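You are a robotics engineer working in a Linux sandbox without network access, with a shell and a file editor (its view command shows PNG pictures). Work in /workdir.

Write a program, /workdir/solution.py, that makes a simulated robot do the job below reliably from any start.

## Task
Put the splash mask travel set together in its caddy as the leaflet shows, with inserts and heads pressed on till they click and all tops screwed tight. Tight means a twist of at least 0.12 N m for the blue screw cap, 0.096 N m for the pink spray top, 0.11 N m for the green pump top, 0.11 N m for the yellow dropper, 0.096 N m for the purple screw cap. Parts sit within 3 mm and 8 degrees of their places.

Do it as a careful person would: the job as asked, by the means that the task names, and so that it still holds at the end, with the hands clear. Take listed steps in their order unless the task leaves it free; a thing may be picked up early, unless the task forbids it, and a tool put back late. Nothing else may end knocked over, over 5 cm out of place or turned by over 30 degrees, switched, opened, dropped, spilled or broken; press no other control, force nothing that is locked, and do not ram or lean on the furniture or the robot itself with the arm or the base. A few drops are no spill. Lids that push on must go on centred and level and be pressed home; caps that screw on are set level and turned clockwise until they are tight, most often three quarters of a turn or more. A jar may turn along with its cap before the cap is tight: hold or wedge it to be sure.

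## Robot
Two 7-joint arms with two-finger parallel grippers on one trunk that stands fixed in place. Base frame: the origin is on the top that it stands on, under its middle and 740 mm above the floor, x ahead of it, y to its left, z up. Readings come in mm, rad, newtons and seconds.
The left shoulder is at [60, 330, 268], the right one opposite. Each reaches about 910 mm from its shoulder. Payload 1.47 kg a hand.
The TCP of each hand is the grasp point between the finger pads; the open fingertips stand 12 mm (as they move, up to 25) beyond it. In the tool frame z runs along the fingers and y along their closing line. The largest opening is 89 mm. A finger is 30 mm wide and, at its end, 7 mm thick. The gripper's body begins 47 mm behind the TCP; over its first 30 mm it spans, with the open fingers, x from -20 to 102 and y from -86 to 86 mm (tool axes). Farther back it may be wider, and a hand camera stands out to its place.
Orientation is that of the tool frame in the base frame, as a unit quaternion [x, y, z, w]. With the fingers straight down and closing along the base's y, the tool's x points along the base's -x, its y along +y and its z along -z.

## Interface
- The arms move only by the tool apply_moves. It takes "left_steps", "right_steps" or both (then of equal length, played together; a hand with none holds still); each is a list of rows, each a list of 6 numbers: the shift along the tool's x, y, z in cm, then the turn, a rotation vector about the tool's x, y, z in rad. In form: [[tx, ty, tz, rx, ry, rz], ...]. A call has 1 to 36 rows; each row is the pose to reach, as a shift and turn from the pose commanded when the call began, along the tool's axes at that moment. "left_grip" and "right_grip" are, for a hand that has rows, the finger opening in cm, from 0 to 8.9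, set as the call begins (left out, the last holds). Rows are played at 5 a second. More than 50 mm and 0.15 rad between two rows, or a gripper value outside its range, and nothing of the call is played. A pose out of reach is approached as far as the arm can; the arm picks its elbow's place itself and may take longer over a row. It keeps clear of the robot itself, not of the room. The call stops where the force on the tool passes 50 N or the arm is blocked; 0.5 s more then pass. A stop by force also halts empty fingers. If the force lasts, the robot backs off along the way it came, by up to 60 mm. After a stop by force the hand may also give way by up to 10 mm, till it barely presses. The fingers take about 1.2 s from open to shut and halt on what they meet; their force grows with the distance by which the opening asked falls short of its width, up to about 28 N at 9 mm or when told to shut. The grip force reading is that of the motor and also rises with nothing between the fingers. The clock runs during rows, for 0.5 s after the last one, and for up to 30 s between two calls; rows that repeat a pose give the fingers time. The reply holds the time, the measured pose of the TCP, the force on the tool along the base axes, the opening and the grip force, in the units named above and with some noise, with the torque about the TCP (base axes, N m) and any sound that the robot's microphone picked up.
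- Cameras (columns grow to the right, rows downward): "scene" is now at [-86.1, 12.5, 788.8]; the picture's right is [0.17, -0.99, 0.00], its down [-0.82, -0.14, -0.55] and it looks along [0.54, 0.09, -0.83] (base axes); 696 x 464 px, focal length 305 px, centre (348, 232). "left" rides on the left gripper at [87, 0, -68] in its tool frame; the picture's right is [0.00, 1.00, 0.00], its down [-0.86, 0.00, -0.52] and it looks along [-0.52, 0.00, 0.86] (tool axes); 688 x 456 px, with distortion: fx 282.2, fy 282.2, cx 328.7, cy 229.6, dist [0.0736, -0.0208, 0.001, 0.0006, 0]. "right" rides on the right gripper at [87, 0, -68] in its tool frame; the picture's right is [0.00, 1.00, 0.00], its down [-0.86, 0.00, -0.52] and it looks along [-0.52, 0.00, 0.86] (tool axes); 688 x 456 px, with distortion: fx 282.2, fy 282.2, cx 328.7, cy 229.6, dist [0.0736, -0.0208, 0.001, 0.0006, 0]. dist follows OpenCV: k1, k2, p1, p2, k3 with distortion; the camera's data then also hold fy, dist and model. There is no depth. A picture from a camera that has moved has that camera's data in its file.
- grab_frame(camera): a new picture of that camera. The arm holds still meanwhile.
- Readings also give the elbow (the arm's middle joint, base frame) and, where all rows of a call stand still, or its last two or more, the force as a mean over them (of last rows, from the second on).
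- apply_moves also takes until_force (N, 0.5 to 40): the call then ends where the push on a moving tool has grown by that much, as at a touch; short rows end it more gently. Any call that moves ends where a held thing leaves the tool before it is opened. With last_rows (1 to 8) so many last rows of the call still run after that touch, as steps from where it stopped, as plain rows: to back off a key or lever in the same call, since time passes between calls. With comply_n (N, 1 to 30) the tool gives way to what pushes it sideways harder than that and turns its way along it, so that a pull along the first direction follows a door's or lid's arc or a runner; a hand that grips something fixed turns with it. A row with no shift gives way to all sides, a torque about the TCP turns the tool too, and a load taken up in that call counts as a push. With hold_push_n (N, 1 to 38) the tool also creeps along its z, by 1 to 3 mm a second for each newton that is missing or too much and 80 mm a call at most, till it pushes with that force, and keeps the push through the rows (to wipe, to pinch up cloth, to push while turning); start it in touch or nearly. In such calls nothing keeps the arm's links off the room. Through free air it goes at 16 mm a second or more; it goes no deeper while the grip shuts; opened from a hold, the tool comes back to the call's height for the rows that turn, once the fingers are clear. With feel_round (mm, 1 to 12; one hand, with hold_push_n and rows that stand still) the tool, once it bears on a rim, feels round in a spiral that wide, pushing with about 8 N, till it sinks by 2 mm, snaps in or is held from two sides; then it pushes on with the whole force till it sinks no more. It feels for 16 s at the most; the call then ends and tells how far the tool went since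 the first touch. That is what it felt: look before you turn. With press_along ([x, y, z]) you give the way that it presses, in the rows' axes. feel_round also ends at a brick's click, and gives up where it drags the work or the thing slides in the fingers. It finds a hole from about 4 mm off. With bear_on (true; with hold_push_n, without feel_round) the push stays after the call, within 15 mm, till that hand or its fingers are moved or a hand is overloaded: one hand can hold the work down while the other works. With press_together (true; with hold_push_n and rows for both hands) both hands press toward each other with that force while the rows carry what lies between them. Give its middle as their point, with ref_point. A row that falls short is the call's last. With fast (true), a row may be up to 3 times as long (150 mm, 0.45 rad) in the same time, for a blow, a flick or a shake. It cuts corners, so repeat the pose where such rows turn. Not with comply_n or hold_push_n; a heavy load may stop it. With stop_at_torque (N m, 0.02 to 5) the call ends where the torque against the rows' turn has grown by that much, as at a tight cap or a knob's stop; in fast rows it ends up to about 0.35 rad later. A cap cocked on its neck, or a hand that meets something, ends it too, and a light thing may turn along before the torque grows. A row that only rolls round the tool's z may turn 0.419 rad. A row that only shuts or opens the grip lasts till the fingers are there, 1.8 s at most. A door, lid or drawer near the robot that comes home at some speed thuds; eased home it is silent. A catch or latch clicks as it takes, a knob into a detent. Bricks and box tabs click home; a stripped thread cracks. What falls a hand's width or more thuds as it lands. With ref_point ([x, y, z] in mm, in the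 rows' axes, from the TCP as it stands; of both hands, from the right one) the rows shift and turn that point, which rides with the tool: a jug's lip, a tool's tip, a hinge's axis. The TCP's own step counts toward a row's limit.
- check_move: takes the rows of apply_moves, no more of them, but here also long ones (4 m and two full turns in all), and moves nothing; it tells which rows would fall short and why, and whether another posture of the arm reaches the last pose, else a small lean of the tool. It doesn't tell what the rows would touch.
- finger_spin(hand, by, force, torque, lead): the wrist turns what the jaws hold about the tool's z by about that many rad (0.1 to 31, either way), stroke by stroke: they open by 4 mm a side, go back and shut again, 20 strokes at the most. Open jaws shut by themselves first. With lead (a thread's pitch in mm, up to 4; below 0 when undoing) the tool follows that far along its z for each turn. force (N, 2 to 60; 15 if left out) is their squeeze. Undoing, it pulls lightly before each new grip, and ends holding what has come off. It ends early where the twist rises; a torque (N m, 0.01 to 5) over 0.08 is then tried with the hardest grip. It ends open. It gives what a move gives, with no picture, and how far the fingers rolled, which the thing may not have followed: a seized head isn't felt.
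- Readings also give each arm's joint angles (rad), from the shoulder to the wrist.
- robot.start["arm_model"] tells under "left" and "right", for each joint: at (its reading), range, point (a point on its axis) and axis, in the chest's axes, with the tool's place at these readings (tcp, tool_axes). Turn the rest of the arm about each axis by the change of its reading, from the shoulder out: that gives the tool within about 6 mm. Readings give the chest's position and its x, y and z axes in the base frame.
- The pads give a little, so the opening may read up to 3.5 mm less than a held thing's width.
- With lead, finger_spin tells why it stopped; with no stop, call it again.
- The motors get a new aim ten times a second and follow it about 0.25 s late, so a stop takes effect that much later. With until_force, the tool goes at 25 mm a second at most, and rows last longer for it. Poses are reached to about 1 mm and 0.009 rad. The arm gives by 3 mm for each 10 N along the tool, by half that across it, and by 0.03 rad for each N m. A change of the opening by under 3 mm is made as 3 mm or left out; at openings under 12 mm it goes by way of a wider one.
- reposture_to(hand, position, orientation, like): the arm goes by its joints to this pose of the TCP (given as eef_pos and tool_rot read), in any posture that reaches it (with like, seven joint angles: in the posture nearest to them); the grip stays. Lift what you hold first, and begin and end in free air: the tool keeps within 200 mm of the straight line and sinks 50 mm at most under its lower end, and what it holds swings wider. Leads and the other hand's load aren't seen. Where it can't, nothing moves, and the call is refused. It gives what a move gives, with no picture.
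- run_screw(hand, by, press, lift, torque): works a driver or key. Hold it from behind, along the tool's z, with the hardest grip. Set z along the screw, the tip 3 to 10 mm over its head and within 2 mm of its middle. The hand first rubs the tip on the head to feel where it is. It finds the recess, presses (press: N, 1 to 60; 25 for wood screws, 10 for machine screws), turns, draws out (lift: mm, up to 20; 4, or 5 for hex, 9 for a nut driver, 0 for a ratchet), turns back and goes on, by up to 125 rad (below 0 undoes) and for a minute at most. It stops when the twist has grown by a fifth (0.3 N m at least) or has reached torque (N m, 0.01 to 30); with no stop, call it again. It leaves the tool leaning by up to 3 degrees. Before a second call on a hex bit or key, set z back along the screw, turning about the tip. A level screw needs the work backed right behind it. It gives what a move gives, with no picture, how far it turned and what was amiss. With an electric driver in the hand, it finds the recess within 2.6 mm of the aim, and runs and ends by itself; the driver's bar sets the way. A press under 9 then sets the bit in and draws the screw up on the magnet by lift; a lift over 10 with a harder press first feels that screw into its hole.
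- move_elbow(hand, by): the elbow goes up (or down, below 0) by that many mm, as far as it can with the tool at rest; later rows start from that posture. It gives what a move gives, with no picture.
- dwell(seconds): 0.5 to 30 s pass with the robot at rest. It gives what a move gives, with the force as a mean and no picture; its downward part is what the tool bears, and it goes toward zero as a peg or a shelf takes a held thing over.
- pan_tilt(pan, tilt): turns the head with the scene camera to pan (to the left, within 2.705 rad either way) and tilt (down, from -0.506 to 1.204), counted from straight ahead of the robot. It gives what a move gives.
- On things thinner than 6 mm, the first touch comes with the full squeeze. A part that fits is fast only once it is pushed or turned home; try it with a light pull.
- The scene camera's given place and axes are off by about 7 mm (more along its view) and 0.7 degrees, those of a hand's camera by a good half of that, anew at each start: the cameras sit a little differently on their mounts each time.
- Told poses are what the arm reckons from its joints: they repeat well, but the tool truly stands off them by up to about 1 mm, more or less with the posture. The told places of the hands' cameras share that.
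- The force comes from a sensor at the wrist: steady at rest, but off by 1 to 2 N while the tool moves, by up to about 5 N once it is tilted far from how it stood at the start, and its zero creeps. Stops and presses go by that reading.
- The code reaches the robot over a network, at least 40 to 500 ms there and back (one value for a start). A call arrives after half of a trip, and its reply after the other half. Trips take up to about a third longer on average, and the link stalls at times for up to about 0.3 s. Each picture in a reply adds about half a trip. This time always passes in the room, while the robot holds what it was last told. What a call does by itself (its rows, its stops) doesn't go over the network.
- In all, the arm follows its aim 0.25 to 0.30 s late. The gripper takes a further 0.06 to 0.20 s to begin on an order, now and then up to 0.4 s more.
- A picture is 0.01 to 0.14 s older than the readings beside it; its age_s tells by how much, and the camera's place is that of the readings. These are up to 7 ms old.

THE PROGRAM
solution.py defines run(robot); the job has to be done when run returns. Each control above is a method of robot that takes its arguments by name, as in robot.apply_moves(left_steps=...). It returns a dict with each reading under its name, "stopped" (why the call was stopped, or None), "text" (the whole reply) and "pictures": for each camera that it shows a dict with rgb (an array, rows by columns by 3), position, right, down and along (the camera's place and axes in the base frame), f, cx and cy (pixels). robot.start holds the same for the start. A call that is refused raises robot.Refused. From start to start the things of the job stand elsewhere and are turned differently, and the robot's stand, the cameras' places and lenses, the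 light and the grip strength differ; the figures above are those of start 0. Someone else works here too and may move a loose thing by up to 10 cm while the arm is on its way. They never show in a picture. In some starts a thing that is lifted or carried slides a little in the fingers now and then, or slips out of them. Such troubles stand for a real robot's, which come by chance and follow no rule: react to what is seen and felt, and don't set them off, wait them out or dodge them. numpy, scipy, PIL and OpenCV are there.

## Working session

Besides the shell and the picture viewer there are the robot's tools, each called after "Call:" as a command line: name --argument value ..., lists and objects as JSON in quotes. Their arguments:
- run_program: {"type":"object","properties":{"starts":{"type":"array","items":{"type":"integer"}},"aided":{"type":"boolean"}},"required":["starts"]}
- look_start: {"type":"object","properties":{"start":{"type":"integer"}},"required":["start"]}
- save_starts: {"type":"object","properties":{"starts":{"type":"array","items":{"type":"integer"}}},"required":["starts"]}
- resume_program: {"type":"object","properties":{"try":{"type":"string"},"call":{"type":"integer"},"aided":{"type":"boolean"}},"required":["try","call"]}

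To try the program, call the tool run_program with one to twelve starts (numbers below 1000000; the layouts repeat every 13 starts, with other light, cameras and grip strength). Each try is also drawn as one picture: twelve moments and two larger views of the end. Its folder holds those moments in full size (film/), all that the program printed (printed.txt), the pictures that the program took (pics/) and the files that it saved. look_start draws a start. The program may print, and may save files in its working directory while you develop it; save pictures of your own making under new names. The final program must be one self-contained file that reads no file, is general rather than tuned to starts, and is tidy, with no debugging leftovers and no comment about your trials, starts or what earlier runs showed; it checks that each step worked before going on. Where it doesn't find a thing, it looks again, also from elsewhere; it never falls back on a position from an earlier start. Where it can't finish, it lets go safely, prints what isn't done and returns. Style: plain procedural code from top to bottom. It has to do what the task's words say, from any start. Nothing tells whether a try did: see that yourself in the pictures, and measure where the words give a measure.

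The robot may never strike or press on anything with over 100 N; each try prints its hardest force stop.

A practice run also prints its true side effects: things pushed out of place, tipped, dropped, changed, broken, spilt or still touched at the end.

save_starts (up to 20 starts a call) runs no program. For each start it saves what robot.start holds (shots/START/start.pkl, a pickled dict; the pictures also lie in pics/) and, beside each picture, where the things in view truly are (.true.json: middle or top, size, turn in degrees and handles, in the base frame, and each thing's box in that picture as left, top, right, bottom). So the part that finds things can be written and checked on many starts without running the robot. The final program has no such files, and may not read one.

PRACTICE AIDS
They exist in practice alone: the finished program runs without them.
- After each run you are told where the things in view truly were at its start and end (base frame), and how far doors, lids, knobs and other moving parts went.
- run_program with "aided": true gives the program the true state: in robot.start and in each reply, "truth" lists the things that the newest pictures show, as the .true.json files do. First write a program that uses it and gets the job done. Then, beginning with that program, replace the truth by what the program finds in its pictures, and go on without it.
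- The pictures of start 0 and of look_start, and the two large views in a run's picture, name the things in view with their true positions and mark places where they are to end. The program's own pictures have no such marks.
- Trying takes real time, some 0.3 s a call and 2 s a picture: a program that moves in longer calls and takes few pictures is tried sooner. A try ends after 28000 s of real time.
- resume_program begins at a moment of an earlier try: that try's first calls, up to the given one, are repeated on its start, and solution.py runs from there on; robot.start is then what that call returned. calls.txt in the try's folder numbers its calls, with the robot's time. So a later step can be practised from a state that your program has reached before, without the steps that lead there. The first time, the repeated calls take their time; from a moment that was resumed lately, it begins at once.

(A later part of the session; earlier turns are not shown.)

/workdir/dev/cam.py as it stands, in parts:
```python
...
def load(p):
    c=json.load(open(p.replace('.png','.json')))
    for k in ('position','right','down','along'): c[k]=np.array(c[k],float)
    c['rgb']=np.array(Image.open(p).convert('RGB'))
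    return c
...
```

View /workdir/dev/a.png

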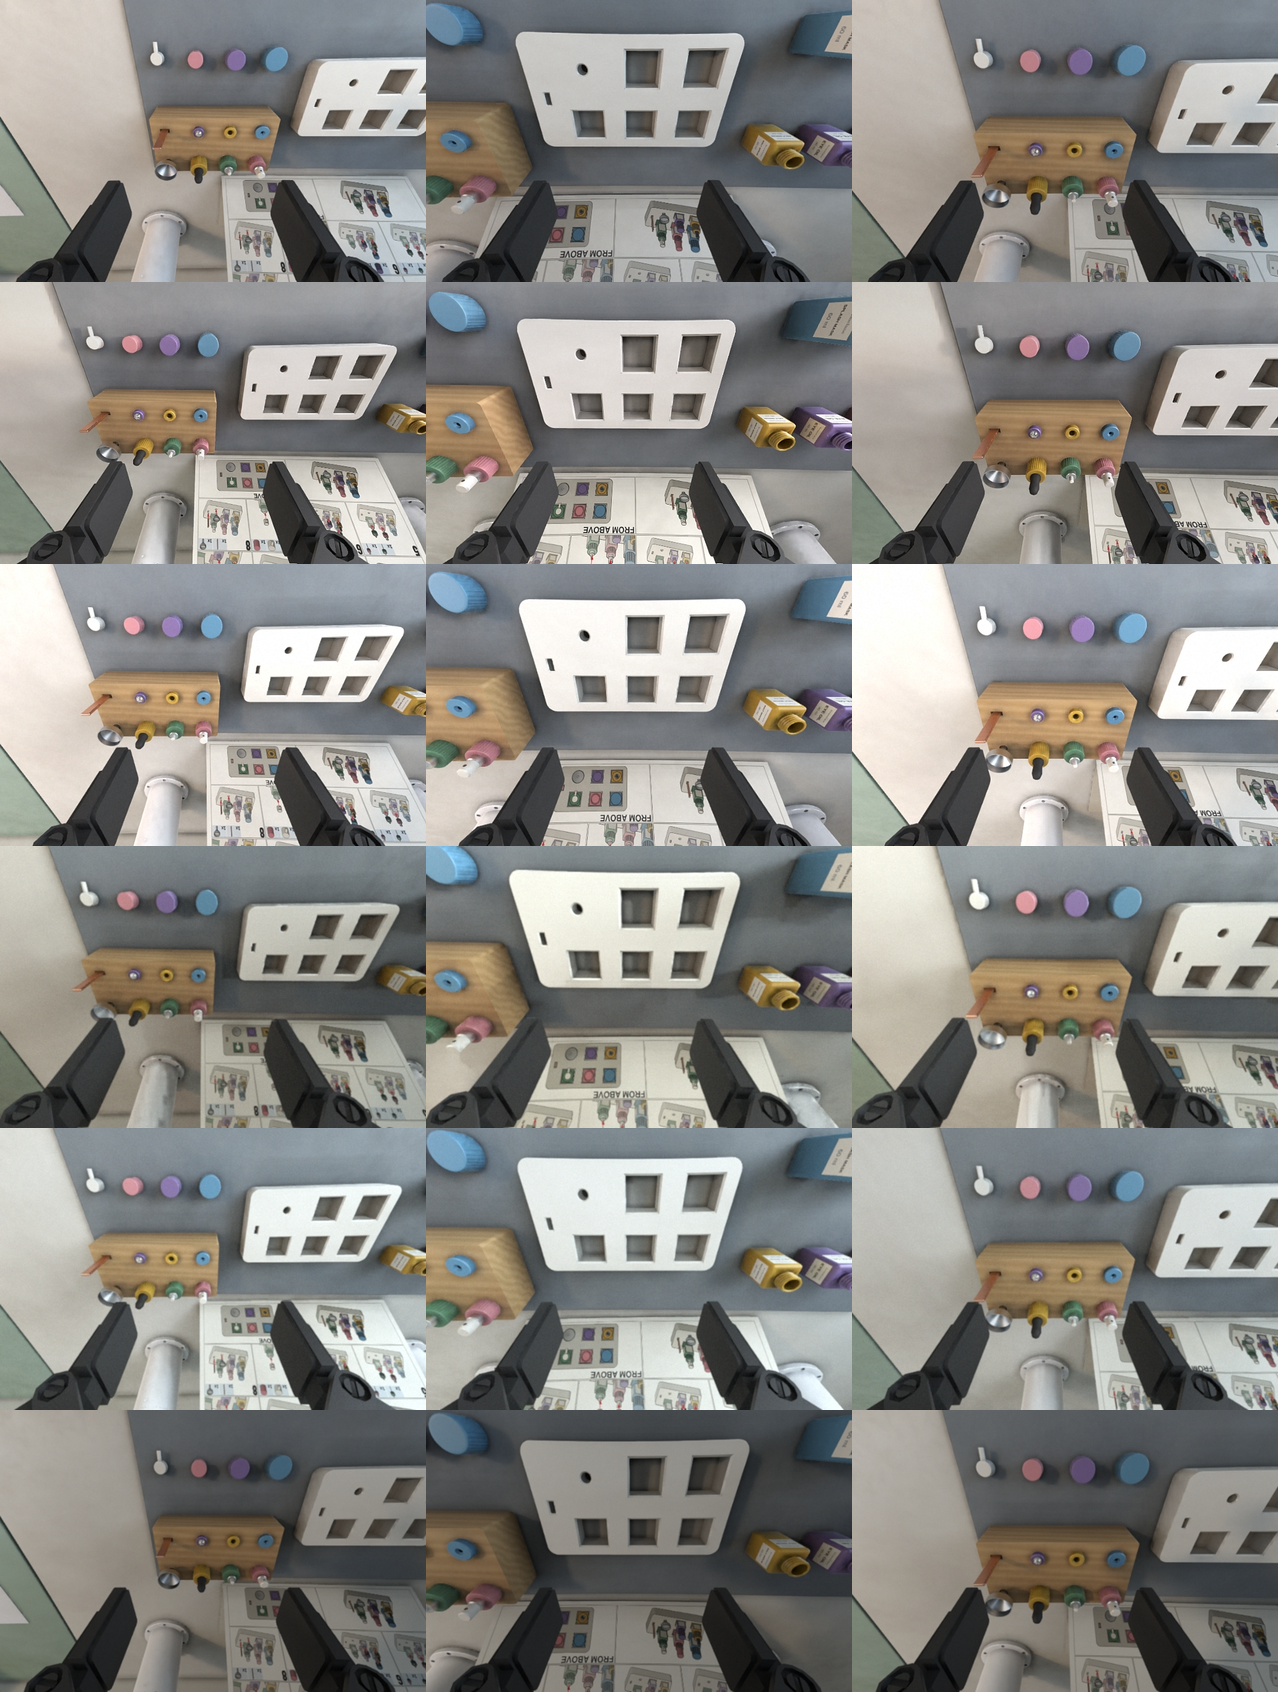

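```bash
cd /workdir; ls; cat dev/base.py
```

```text
dev
pics
runs
shots
solution.py
start0
import numpy as np, os, sys, time
T0=time.time()
from scipy.spatial.transform import Rotation as Rot
np.set_printoptions(precision=2,suppress=True,linewidth=160)
S={}
SG={'left':1,'right':-1}
def down(yaw=0.0, pitch=0.0):
    return Rot.from_euler('z',yaw,degrees=True)*Rot.from_quat([0,1,0,0])*Rot.from_euler('y',-pitch,degrees=True)
def pose(h):
    r=S['r']; return np.array(r[h+'_eef_pos'],float), Rot.from_quat(r[h+'_tool_rot'])
def extra(r):
    return [l for l in r['text'].split('\n') if not l.startswith(('time','left_','right_','chest','head','truth')) and 'joints allow' not in l]
def rep(r,h,tag=''):
    print(tag,r['time'],round(time.time()-T0),h[0],r[h+'_eef_pos'],'F',r[h+'_force'],'T',r[h+'_torque'],'op',r[h+'_opening'],'gf',r[h+'_grip_force'],[e[:150] for e in extra(r)] or '')
def rows_to(h,p,R,step=40,ang=0.13,n=None):
    p0,R0=pose(h)
    d=R0.inv().apply(np.array(p,float)-p0); w=(R0.inv()*R).as_rotvec()
    n=n or int(max(1,np.ceil(np.linalg.norm(d)/step),np.ceil(np.linalg.norm(w)/ang)))
    return [list(d*(i+1)/n/10)+list(w*(i+1)/n) for i in range(n)]
def rows(h,rw,grip=None,tag='',**kw):
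    a={h+'_steps':[[float(x) for x in r] for r in rw]}
    if grip is not None: a[h+'_grip']=grip/10
    S['r']=S['robot'].apply_moves(**a,**kw)
    if tag: rep(S['r'],h,tag)
    return S['r']
def go(h,p,R=None,grip=None,step=40,hold=0,tag='',**kw):
    R=R if R is not None else pose(h)[1]
    rw=rows_to(h,p,R,step); rw+= [rw[-1]]*hold
    r=rows(h,rw,grip,tag,**kw)
    if not tag and extra(r): rep(r,h,'!!')
    return r
def fine(h,p,R=None,tag='',**kw):
    go(h,p,R,hold=1,**kw); return go(h,p,R,tag=tag)
def grip(h,w,tag=''):
    return rows(h,[[0]*6],w,tag)
def call(name,**kw):
    r=getattr(S['robot'],name)(**kw)
    if 'left_eef_pos' in r: S['r']=r
    return r
def init(robot):
    S['robot']=robot; S['r']=robot.start
def settle(h,p,yaw,pitch=0):
    az=-SG[h]*np.arctan2(p[1]-330*SG[h],p[0]-60)
    like=[0.9,-0.2,az-0.9,2.1,0,1.2,az-np.pi+SG[h]*np.radians(yaw)]
    r=call('reposture_to',hand=h,position=list(map(float,p)),orientation=[float(v) for v in down(yaw,pitch).as_quat()],like=[float(v) for v in like])
    print('repost',r['time'],round(time.time()-T0),r[h+'_eef_pos'],r[h+'_joint angles'],r[h+'_elbow'],extra(r) or '')
def shot(h,names=()):
    r=call('grab_frame',camera=h)
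    for t in r.get('truth',[]):
        if any(n in t['name'] for n in names): print('   ',t['name'],t['centre'],t['yaw'],t['tilt'],t['foot_top_z'])
    return r
def tip(w): return np.sqrt(55**2-(w/2-9)**2)-29.9
def turnto(h,p,yaw0,yaw1):
    n=int(np.ceil(abs(yaw1-yaw0)/120)) or 1
    p0=pose(h)[0]
    for i in range(1,n+1): go(h,p0+(np.array(p)-p0)*i/n,down(yaw0+(yaw1-yaw0)*i/n))
def press(h,name):
    for f in (15,22,29,36):
        r=rows(h,[[0]*6]*5,hold_push_n=f,tag='press%d'%f)
        if 'heard' in r['text']: break
    rows(h,[[0]*6],tag='rest')
def pick(h,p,zt,w,yaw,zc,name):
    z=zt+tip(w); R=down(yaw)
    settle(h,[*p,zc],yaw)
    go(h,[*p,z+15],R,grip=w+10); go(h,[*p,z],R,step=10)
    grip(h,0,'grip '+name)
    go(h,[*p,zc],R)
    return z
def release(h,w,q,zc):
    F=S['r'][h+'_force'][2]
    if F>3: rows(h,[[0,0,-F*0.06,0,0,0]],tag='unload')
    grip(h,w+10); go(h,[*q,zc])
class Spy:
    def __init__(s,robot): s.r=robot; s.start=robot.start; s.T={}; s.held=None; s.hand=None; s.off=None; s.n=0; s.see(robot.start); s.last=robot.start
    def see(s,r):
        if 'left_eef_pos' in r: s.last=r
        for t in r.get('truth',[]):
            n=t['name']; c=np.array(t['centre']); o=s.T.get(n)
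            if n==s.held:
                h=s.hand; R=Rot.from_quat(s.last[h+'_tool_rot']); off=R.inv().apply(c-np.array(s.last[h+'_eef_pos']))
                if s.off is None or np.linalg.norm(off-s.off[0])>1.9 or abs(t['tilt']-s.off[1])>2:
                    print('HELD',s.n,s.last['time'],n,off,'tilt',t['tilt'],'yaw',t['yaw'],'at',c,'op',s.last[h+'_opening']); s.off=(off,t['tilt'])
            elif o is not None and (np.linalg.norm(c-o['centre'])>2.5 or abs(t['tilt']-o['tilt'])>3):
                print('MOVED',s.n,s.last['time'],n,o['centre'],'->',c,'yaw',t['yaw'],'tilt',t['tilt'],'L',s.last['left_eef_pos'],'R',s.last['right_eef_pos'])
            s.T[n]=t
    def __getattr__(s,name):
        if name=='Refused': return s.r.Refused
        def f(**kw):
            r=getattr(s.r,name)(**kw); s.n+=1; s.see(r); return r
        return f
```

```bash
cd /workdir; cat dev/e6.py; cat dev/e7.py; cat dev/cam.py dev/ortho.py dev/mont.py; ls runs; nproc; free -g
```

```text
def run(robot):
    init(robot)
    settle('right',[520,-190,200],-240,45)
    h='left'; R=down(90)
    for name,p,w,q,top in (('ball',(405,326),18,(474,27),82),('wiper',(405,274),20,(474,-35),82),('reducer',(405,222),23,(412,-35),108)):
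        z=pick(h,p,65.5,w,90,170,name); seat=top+1.5+tip(w)
        settle(h,[*q,170],90)
        go(h,[*q,seat+14],R); go(h,[*q,seat-1],R,step=4,until_force=5,tag='touch')
        press(h,name); release(h,w,q,170); shot('left',[name])
    for name,p,w,q,top,z0,zt,tube in (('green pump',(341,274),30,(412,89),102,64,68,48),('pink spray top',(341,222),28,(412,27),102,64,68,48),
         ('purple screw',(508,270),27,(474,27),82,8,22,14),('yellow dropper',(341,326),29,(474,-35),82,64,74,44),('blue screw',(508,210),32,(412,-35),108,8,17,8)):
        z=pick(h,p,zt,w,270,200,name)-z0
        settle(h,[*q,200],300); R=down(300)
        go(h,[*q,top+z+tube+5],R,tag='over')
        go(h,[*q,top+z+2],R,step=10,until_force=5,tag='near')
        go(h,[*q,top+z-16],R,step=3,until_force=4,tag='touch'); shot('right',[name])
        tot=0; done=False
        for stroke in range(3):
            for k in range(2):
                y0=pose(h)[1]; st=0.2
                r=rows(h,[[0,0,(0.15 if k==0 else 0)+st*(i+1)*0.3/6.283,0,0,st*(i+1)] for i in range(13)],stop_at_torque=0.05,tag='turn')
                tot+=(y0.inv()*pose(h)[1]).as_rotvec()[2]; print('tot',round(tot,2),r[h+'_joint angles'])
                if r['stopped']: done=True; break
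            if done: break
            grip(h,w+8); rows(h,[[0,0,0,0,0,-0.4*(i+1)] for i in range(13)]); go(h,[*q,pose(h)[0][2]],R); grip(h,0,'regrip')
        for k in range(10):
            r=rows(h,[[0,0,0,0,0,0.06]]*2,tag='step')
            if abs(r[h+'_torque'][2])>0.19: break
        grip(h,w+10,'open'); go(h,[*q,200]); shot('left',[name,name.split()[0]+' travel'])
    R=down(180)
    for name,p,w,q,top in (('white',(508,390),18,(412,89),124),('hood',(508,330),23,(412,27),122)):
        z=pick(h,p,14,w,180,190,name)-8
        settle(h,[*q,190],180)
        go(h,[*q,top+z+8],R,tag='over'); shot('right',[name]); shot('left'); go(h,[*q,top+z-20],R,step=3,until_force=5,tag='touch')
        press(h,name); release(h,w,q,190); shot('left',[name])
    for name,p,w,q,zt,yaw in (('spatula',(407,382),4,(443,131),104,90),('funnel',(341,382),38,(474,89),85,180)):
        z=pick(h,p,zt,w,yaw,220,name)-44
        settle(h,[*q,220],180)
        go(h,[*q,38+z+10],R,tag='over'); shot('left',[name]); go(h,[*q,12+z],R,step=4,until_force=4,tag='touch')
        release(h,w,q,220); shot('left',[name])
    settle(h,[400,300,260],90); shot('right')
def run(robot):
    spy=Spy(robot); init(spy); T=spy.T
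    dy=T['yellow dropper']['centre'][1]-326
    settle('left',[455,220,260],180); settle('right',[455,-220,260],-180); shot('left'); shot('right'); shot('scene')
    for h,sg in (('left',1),('right',-1)):
        for yaw,z in ((180,170),(270,140),(90,140),(20,170)):
            Y=sg*yaw; d=down(Y).apply([1,0,0])
            settle(h,[443-d[0]*25,40+dy-d[1]*25,z],Y); shot(h)
        if h=='left':
            settle(h,[450,300+dy,200],180); shot(h)
            go(h,[508,360+dy,130]); shot(h)
            go(h,[405,270+dy,170]); shot(h)
            go(h,[341,330+dy,180]); shot(h)
            go(h,[400,350+dy,250])
    h='right'; R=down(-180)
    settle(h,[450,-200+dy,200],-180); shot(h)
    for name,H,q in (('green',86,(412,89+dy)),('pink',86,(412,27+dy)),('blue',92,(412,-35+dy)),('purple',66,(474,27+dy)),('yellow',66,(474,-35+dy))):
        z=8+H-14-22+24.5; n=name+' travel bottle'
        for k in range(3):
            p=T[n]['centre'][:2]
            go(h,[*p,170],R,grip=60); shot(h)
            if np.linalg.norm(np.subtract(p,T[n]['centre'][:2]))>2: continue
            go(h,[*p,8+H+30],down(-180+(T[n]['yaw']+45)%90-45))
            if np.linalg.norm(np.subtract(p,T[n]['centre'][:2]))>2: continue
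            break
        go(h,[*p,z],step=20)
        spy.held,spy.hand,spy.off=n,h,None
        grip(h,0); shot(h)
        go(h,[*p,z+105],R)
        go(h,[*q,z+105],R)
        go(h,[*q,z+40],R); shot(h)
        go(h,[*q,z+5],R,step=4,until_force=8,tag='down')
        spy.held=None
        grip(h,44)
        go(h,[*q,170],R)
    shot(h)
import numpy as np, json, cv2, pickle
from PIL import Image
def load(p):
    c=json.load(open(p.replace('.png','.json')))
    for k in ('position','right','down','along'): c[k]=np.array(c[k],float)
    c['rgb']=np.array(Image.open(p).convert('RGB'))
    return c
def KD(c):
    return np.array([[c['f'],0,c['cx']],[0,c.get('fy',c['f']),c['cy']],[0,0,1.]]), np.array(c.get('dist',[0,0,0,0,0]),float)
def Rm(c): return np.array([c['right'],c['down'],c['along']])
def proj(c,P):
    P=np.atleast_2d(np.array(P,float)); K,D=KD(c)
    q=(P-c['position'])@Rm(c).T
    return cv2.projectPoints(q,np.zeros(3),np.zeros(3),K,D)[0].reshape(-1,2)
def ray(c,uv):
    K,D=KD(c); n=cv2.undistortPoints(np.array(uv,float).reshape(-1,1,2),K,D).reshape(-1,2)
    d=np.c_[n,np.ones(len(n))]@Rm(c); return d/np.linalg.norm(d,axis=1)[:,None]
def onz(c,uv,z):
    d=ray(c,uv); return c['position']+d*((z-c['position'][2])/d[:,2])[:,None]
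def tri(obs):
    A=np.zeros((3,3));b=np.zeros(3)
    for c,uv in obs:
        d=ray(c,uv)[0]; M=np.eye(3)-np.outer(d,d); A+=M; b+=M@c['position']
    return np.linalg.solve(A,b)
from ba import *
def ortho(c,o,ex,ey,w,h,s):
    u,v=np.meshgrid((np.arange(int(w*s))+.5)/s,(np.arange(int(h*s))+.5)/s)
    P=np.array(o,float)+u[...,None]*np.array(ex,float)+v[...,None]*np.array(ey,float)
    uv=proj(c,P.reshape(-1,3)).reshape(*u.shape,2).astype(np.float32)
    return cv2.remap(c['rgb'],uv[...,0],uv[...,1],cv2.INTER_CUBIC)
import sys
from PIL import Image
out=sys.argv[1]; cols=int(sys.argv[2]); sc=float(sys.argv[3]); fs=sys.argv[4:]
ims=[Image.open(f).convert('RGB') for f in fs]
ims=[i.resize((int(i.width*sc),int(i.height*sc)),Image.LANCZOS) for i in ims]
w=max(i.width for i in ims); h=max(i.height for i in ims)
W=Image.new('RGB',(w*cols,h*((len(ims)+cols-1)//cols)))
for j,i in enumerate(ims): W.paste(i,((j%cols)*w,(j//cols)*h))
W.save(out)
002_start1
003_start0
004_start0
005_start0
006_start0
007_start0
008_start0
009_start0
010_start1
010_start2
010_start3
010_start4
010_start5
010_start7
2
               total        used        free      shared  buff/cache   available
Mem:               3           0           3           0           0           3
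Swap:              0           0           0
```

```bash
cd /workdir; ls runs/010_start2/pics | head -80; ls runs/010_start2; cat runs/010_start2/pics/002_left.json 2>/dev/null| head -50; ls shots/2 shots/2/pics
```

```text
000_left.json
000_left.png
000_right.json
000_right.png
000_scene.json
000_scene.png
004_left.json
004_left.png
005_right.json
005_right.png
006_scene.json
006_scene.png
008_left.json
008_left.png
010_left.json
010_left.png
013_left.json
013_left.png
015_left.json
015_left.png
018_left.json
018_left.png
020_left.json
020_left.png
022_left.json
022_left.png
025_left.json
025_left.png
028_right.json
028_right.png
031_right.json
031_right.png
033_right.json
033_right.png
036_right.json
036_right.png
039_right.json
039_right.png
041_right.json
041_right.png
046_right.json
046_right.png
051_right.json
051_right.png
057_right.json
057_right.png
062_right.json
062_right.png
068_right.json
068_right.png
074_right.json
074_right.png
079_right.json
079_right.png
083_right.json
083_right.png
089_right.json
089_right.png
094_right.json
094_right.png
099_right.json
099_right.png
105_right.json
105_right.png
109_right.json
109_right.png
114_right.json
114_right.png
119_right.json
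119_right.png
calls.txt
film
film.png
pics
printed.txt
solution.py
shots/2:
pics
start.pkl

shots/2/pics:
000_left.json
000_left.png
000_left.true.json
000_right.json
000_right.png
000_right.true.json
000_scene.json
000_scene.png
000_scene.true.json
```

View /workdir/start0/pics/000_scene.png

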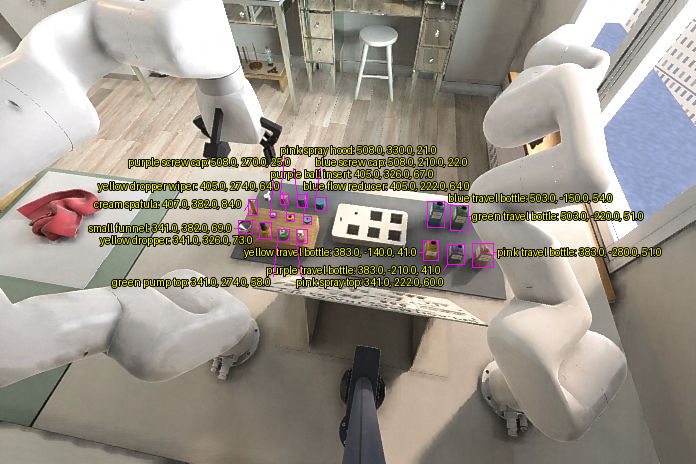

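```bash
cd /workdir; P=runs/010_start2/pics; python3 dev/mont.py /tmp/m.png 2 1 $P/008_left.png $P/010_left.png $P/013_left.png $P/015_left.png; python3 dev/mont.py /tmp/m2.png 2 1 $P/018_left.png $P/020_left.png $P/022_left.png $P/025_left.png; cat $P/008_left.json
```

```text
{"position": [503.5, 40.0, 238.6], "right": [0.0015, -1.0, -0.002], "down": [-0.8576, -0.0023, 0.5142], "along": [-0.5143, 0.0009, -0.8576], "f": 282.2, "cx": 328.7, "cy": 229.6, "fy": 282.2, "dist": [0.0736, -0.0208, 0.001, 0.0006, 0], "model": "radial", "age_s": 0.038}
```

View /tmp/m.png

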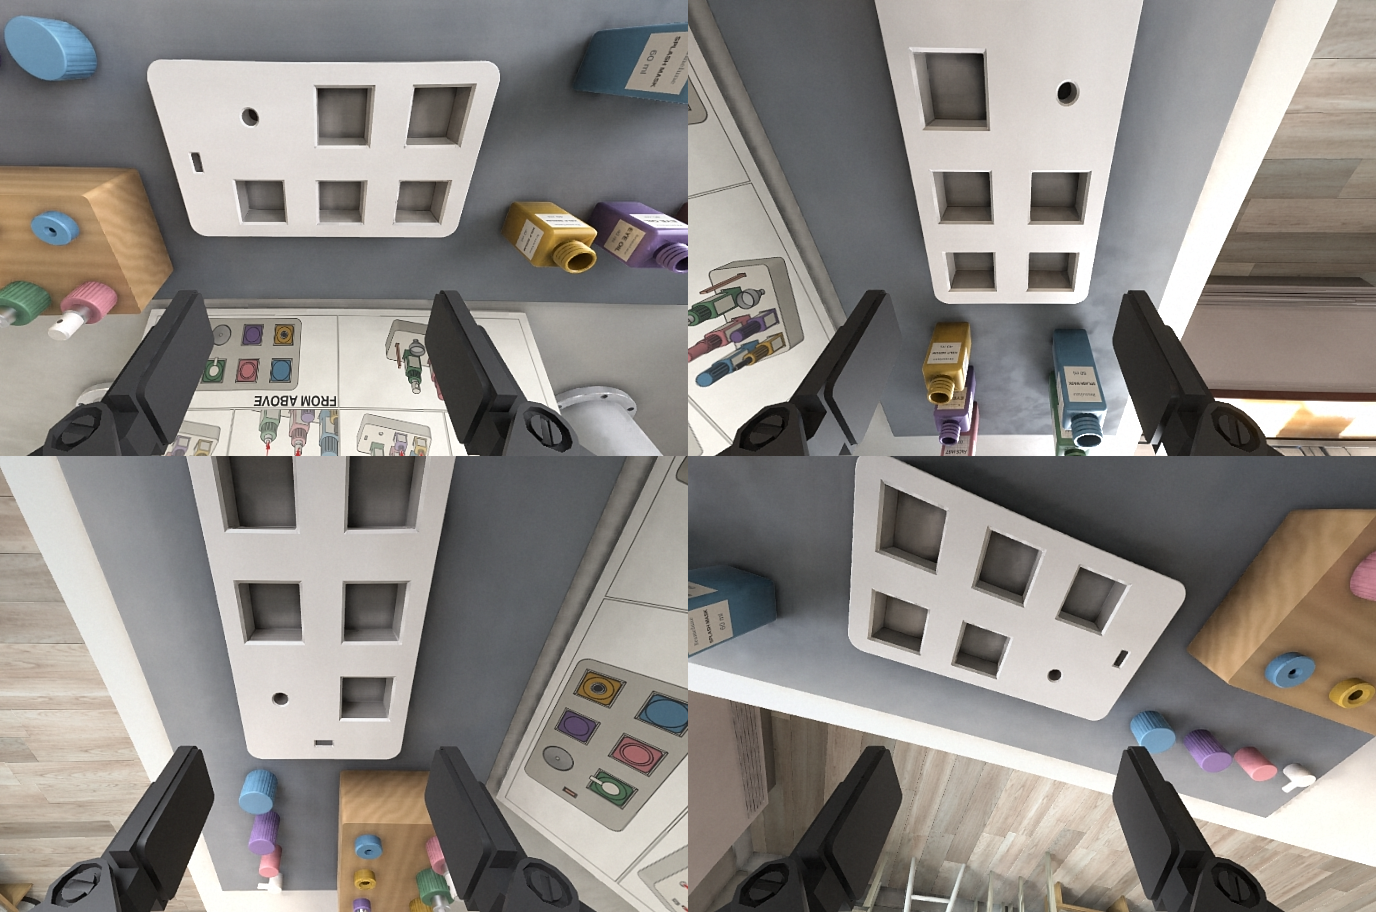

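View /tmp/m2.png

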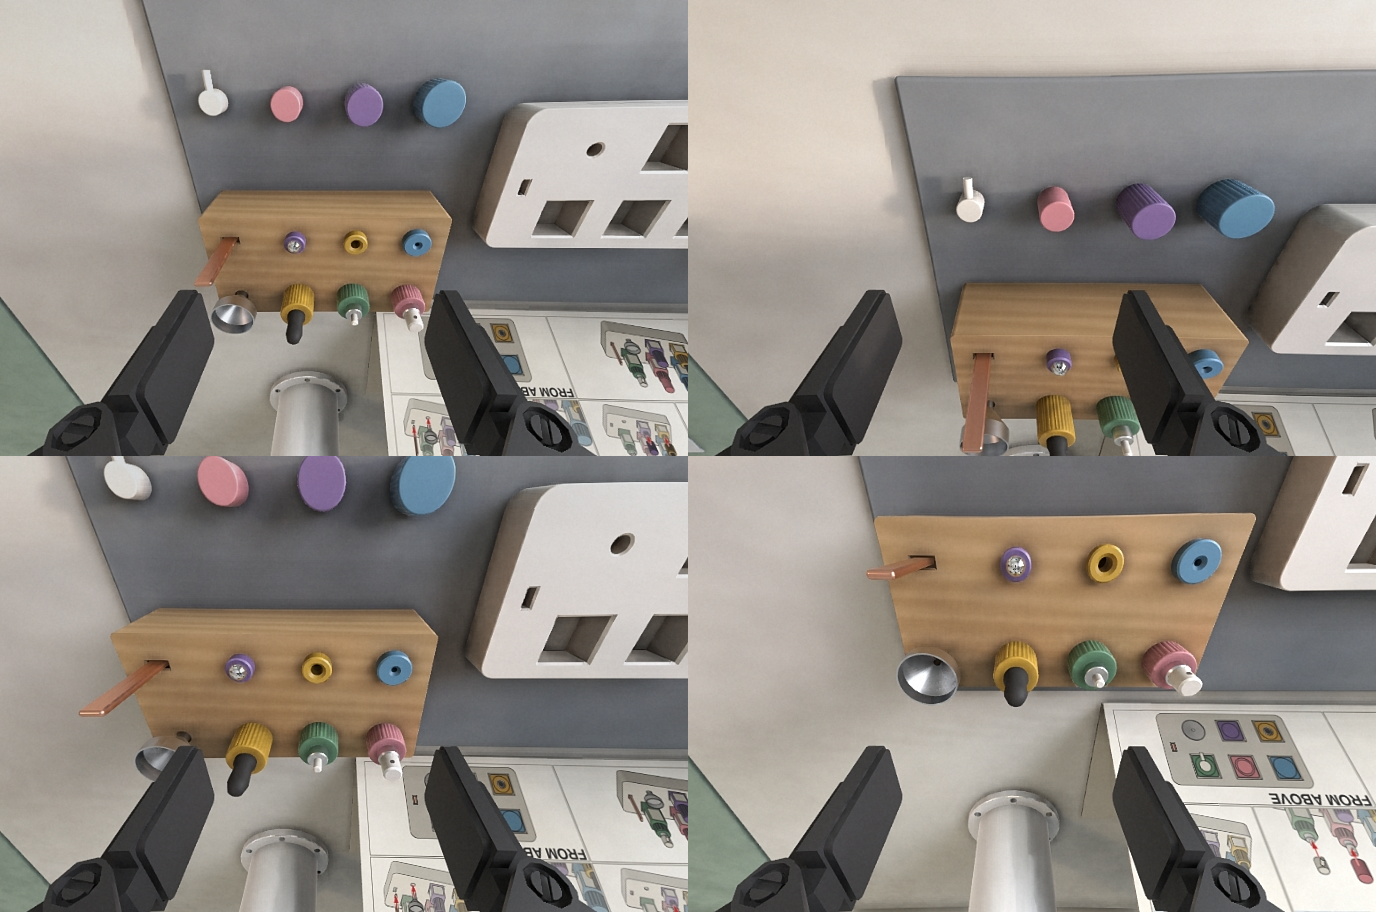

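```bash
cd /workdir; python3 - <<'E'
import json,glob
for s in range(13):
    print(s,[ (lambda c:(c['f'],c['cx'],c['cy'],c.get('dist',[0])[0]))(json.load(open(f'shots/{s}/pics/000_{k}.json'))) for k in ('left','right','scene')])
from PIL import Image
a=Image.open('runs/010_start2/pics/008_left.png').crop((300,45,510,175)).resize((840,520),Image.NEAREST)
b=Image.open('runs/010_start2/pics/025_left.png').crop((180,170,560,260)).resize((1520,360),Image.NEAREST)
c=Image.open('runs/010_start2/pics/018_left.png').crop((460,90,630,220)).resize((680,520),Image.NEAREST)
W=Image.new('RGB',(1520,880)); W.paste(a,(0,0)); W.paste(c,(840,0)); W.paste(b,(0,520)); W.save('/tmp/m.png')
E
```

```text
0 [(282.2, 328.7, 229.6, 0.0736), (282.2, 328.7, 229.6, 0.0736), (304.8, 348.0, 232.0, 0)]
1 [(282.2, 328.7, 229.6, 0.0736), (282.2, 328.7, 229.6, 0.0736), (313.2, 348.0, 232.0, 0)]
2 [(282.2, 328.7, 229.6, 0.0736), (282.2, 328.7, 229.6, 0.0736), (295.8, 348.0, 232.0, 0)]
3 [(282.2, 328.7, 229.6, 0.0736), (282.2, 328.7, 229.6, 0.0736), (284.5, 348.0, 232.0, 0)]
4 [(282.2, 328.7, 229.6, 0.0736), (282.2, 328.7, 229.6, 0.0736), (296.9, 348.0, 232.0, 0)]
5 [(282.2, 328.7, 229.6, 0.0736), (282.2, 328.7, 229.6, 0.0736), (346.6, 348.0, 232.0, 0)]
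6 [(282.2, 328.7, 229.6, 0.0736), (282.2, 328.7, 229.6, 0.0736), (302.7, 348.0, 232.0, 0)]
7 [(282.2, 328.7, 229.6, 0.0736), (282.2, 328.7, 229.6, 0.0736), (278.4, 348.0, 232.0, 0)]
8 [(282.2, 328.7, 229.6, 0.0736), (282.2, 328.7, 229.6, 0.0736), (313.3, 348.0, 232.0, 0)]
9 [(282.2, 328.7, 229.6, 0.0736), (282.2, 328.7, 229.6, 0.0736), (351.9, 348.0, 232.0, 0)]
10 [(282.2, 328.7, 229.6, 0.0736), (282.2, 328.7, 229.6, 0.0736), (350.4, 348.0, 232.0, 0)]
11 [(282.2, 328.7, 229.6, 0.0736), (282.2, 328.7, 229.6, 0.0736), (318.7, 348.0, 232.0, 0)]
12 [(282.2, 328.7, 229.6, 0.0736), (282.2, 328.7, 229.6, 0.0736), (261.3, 348.0, 232.0, 0)]
```

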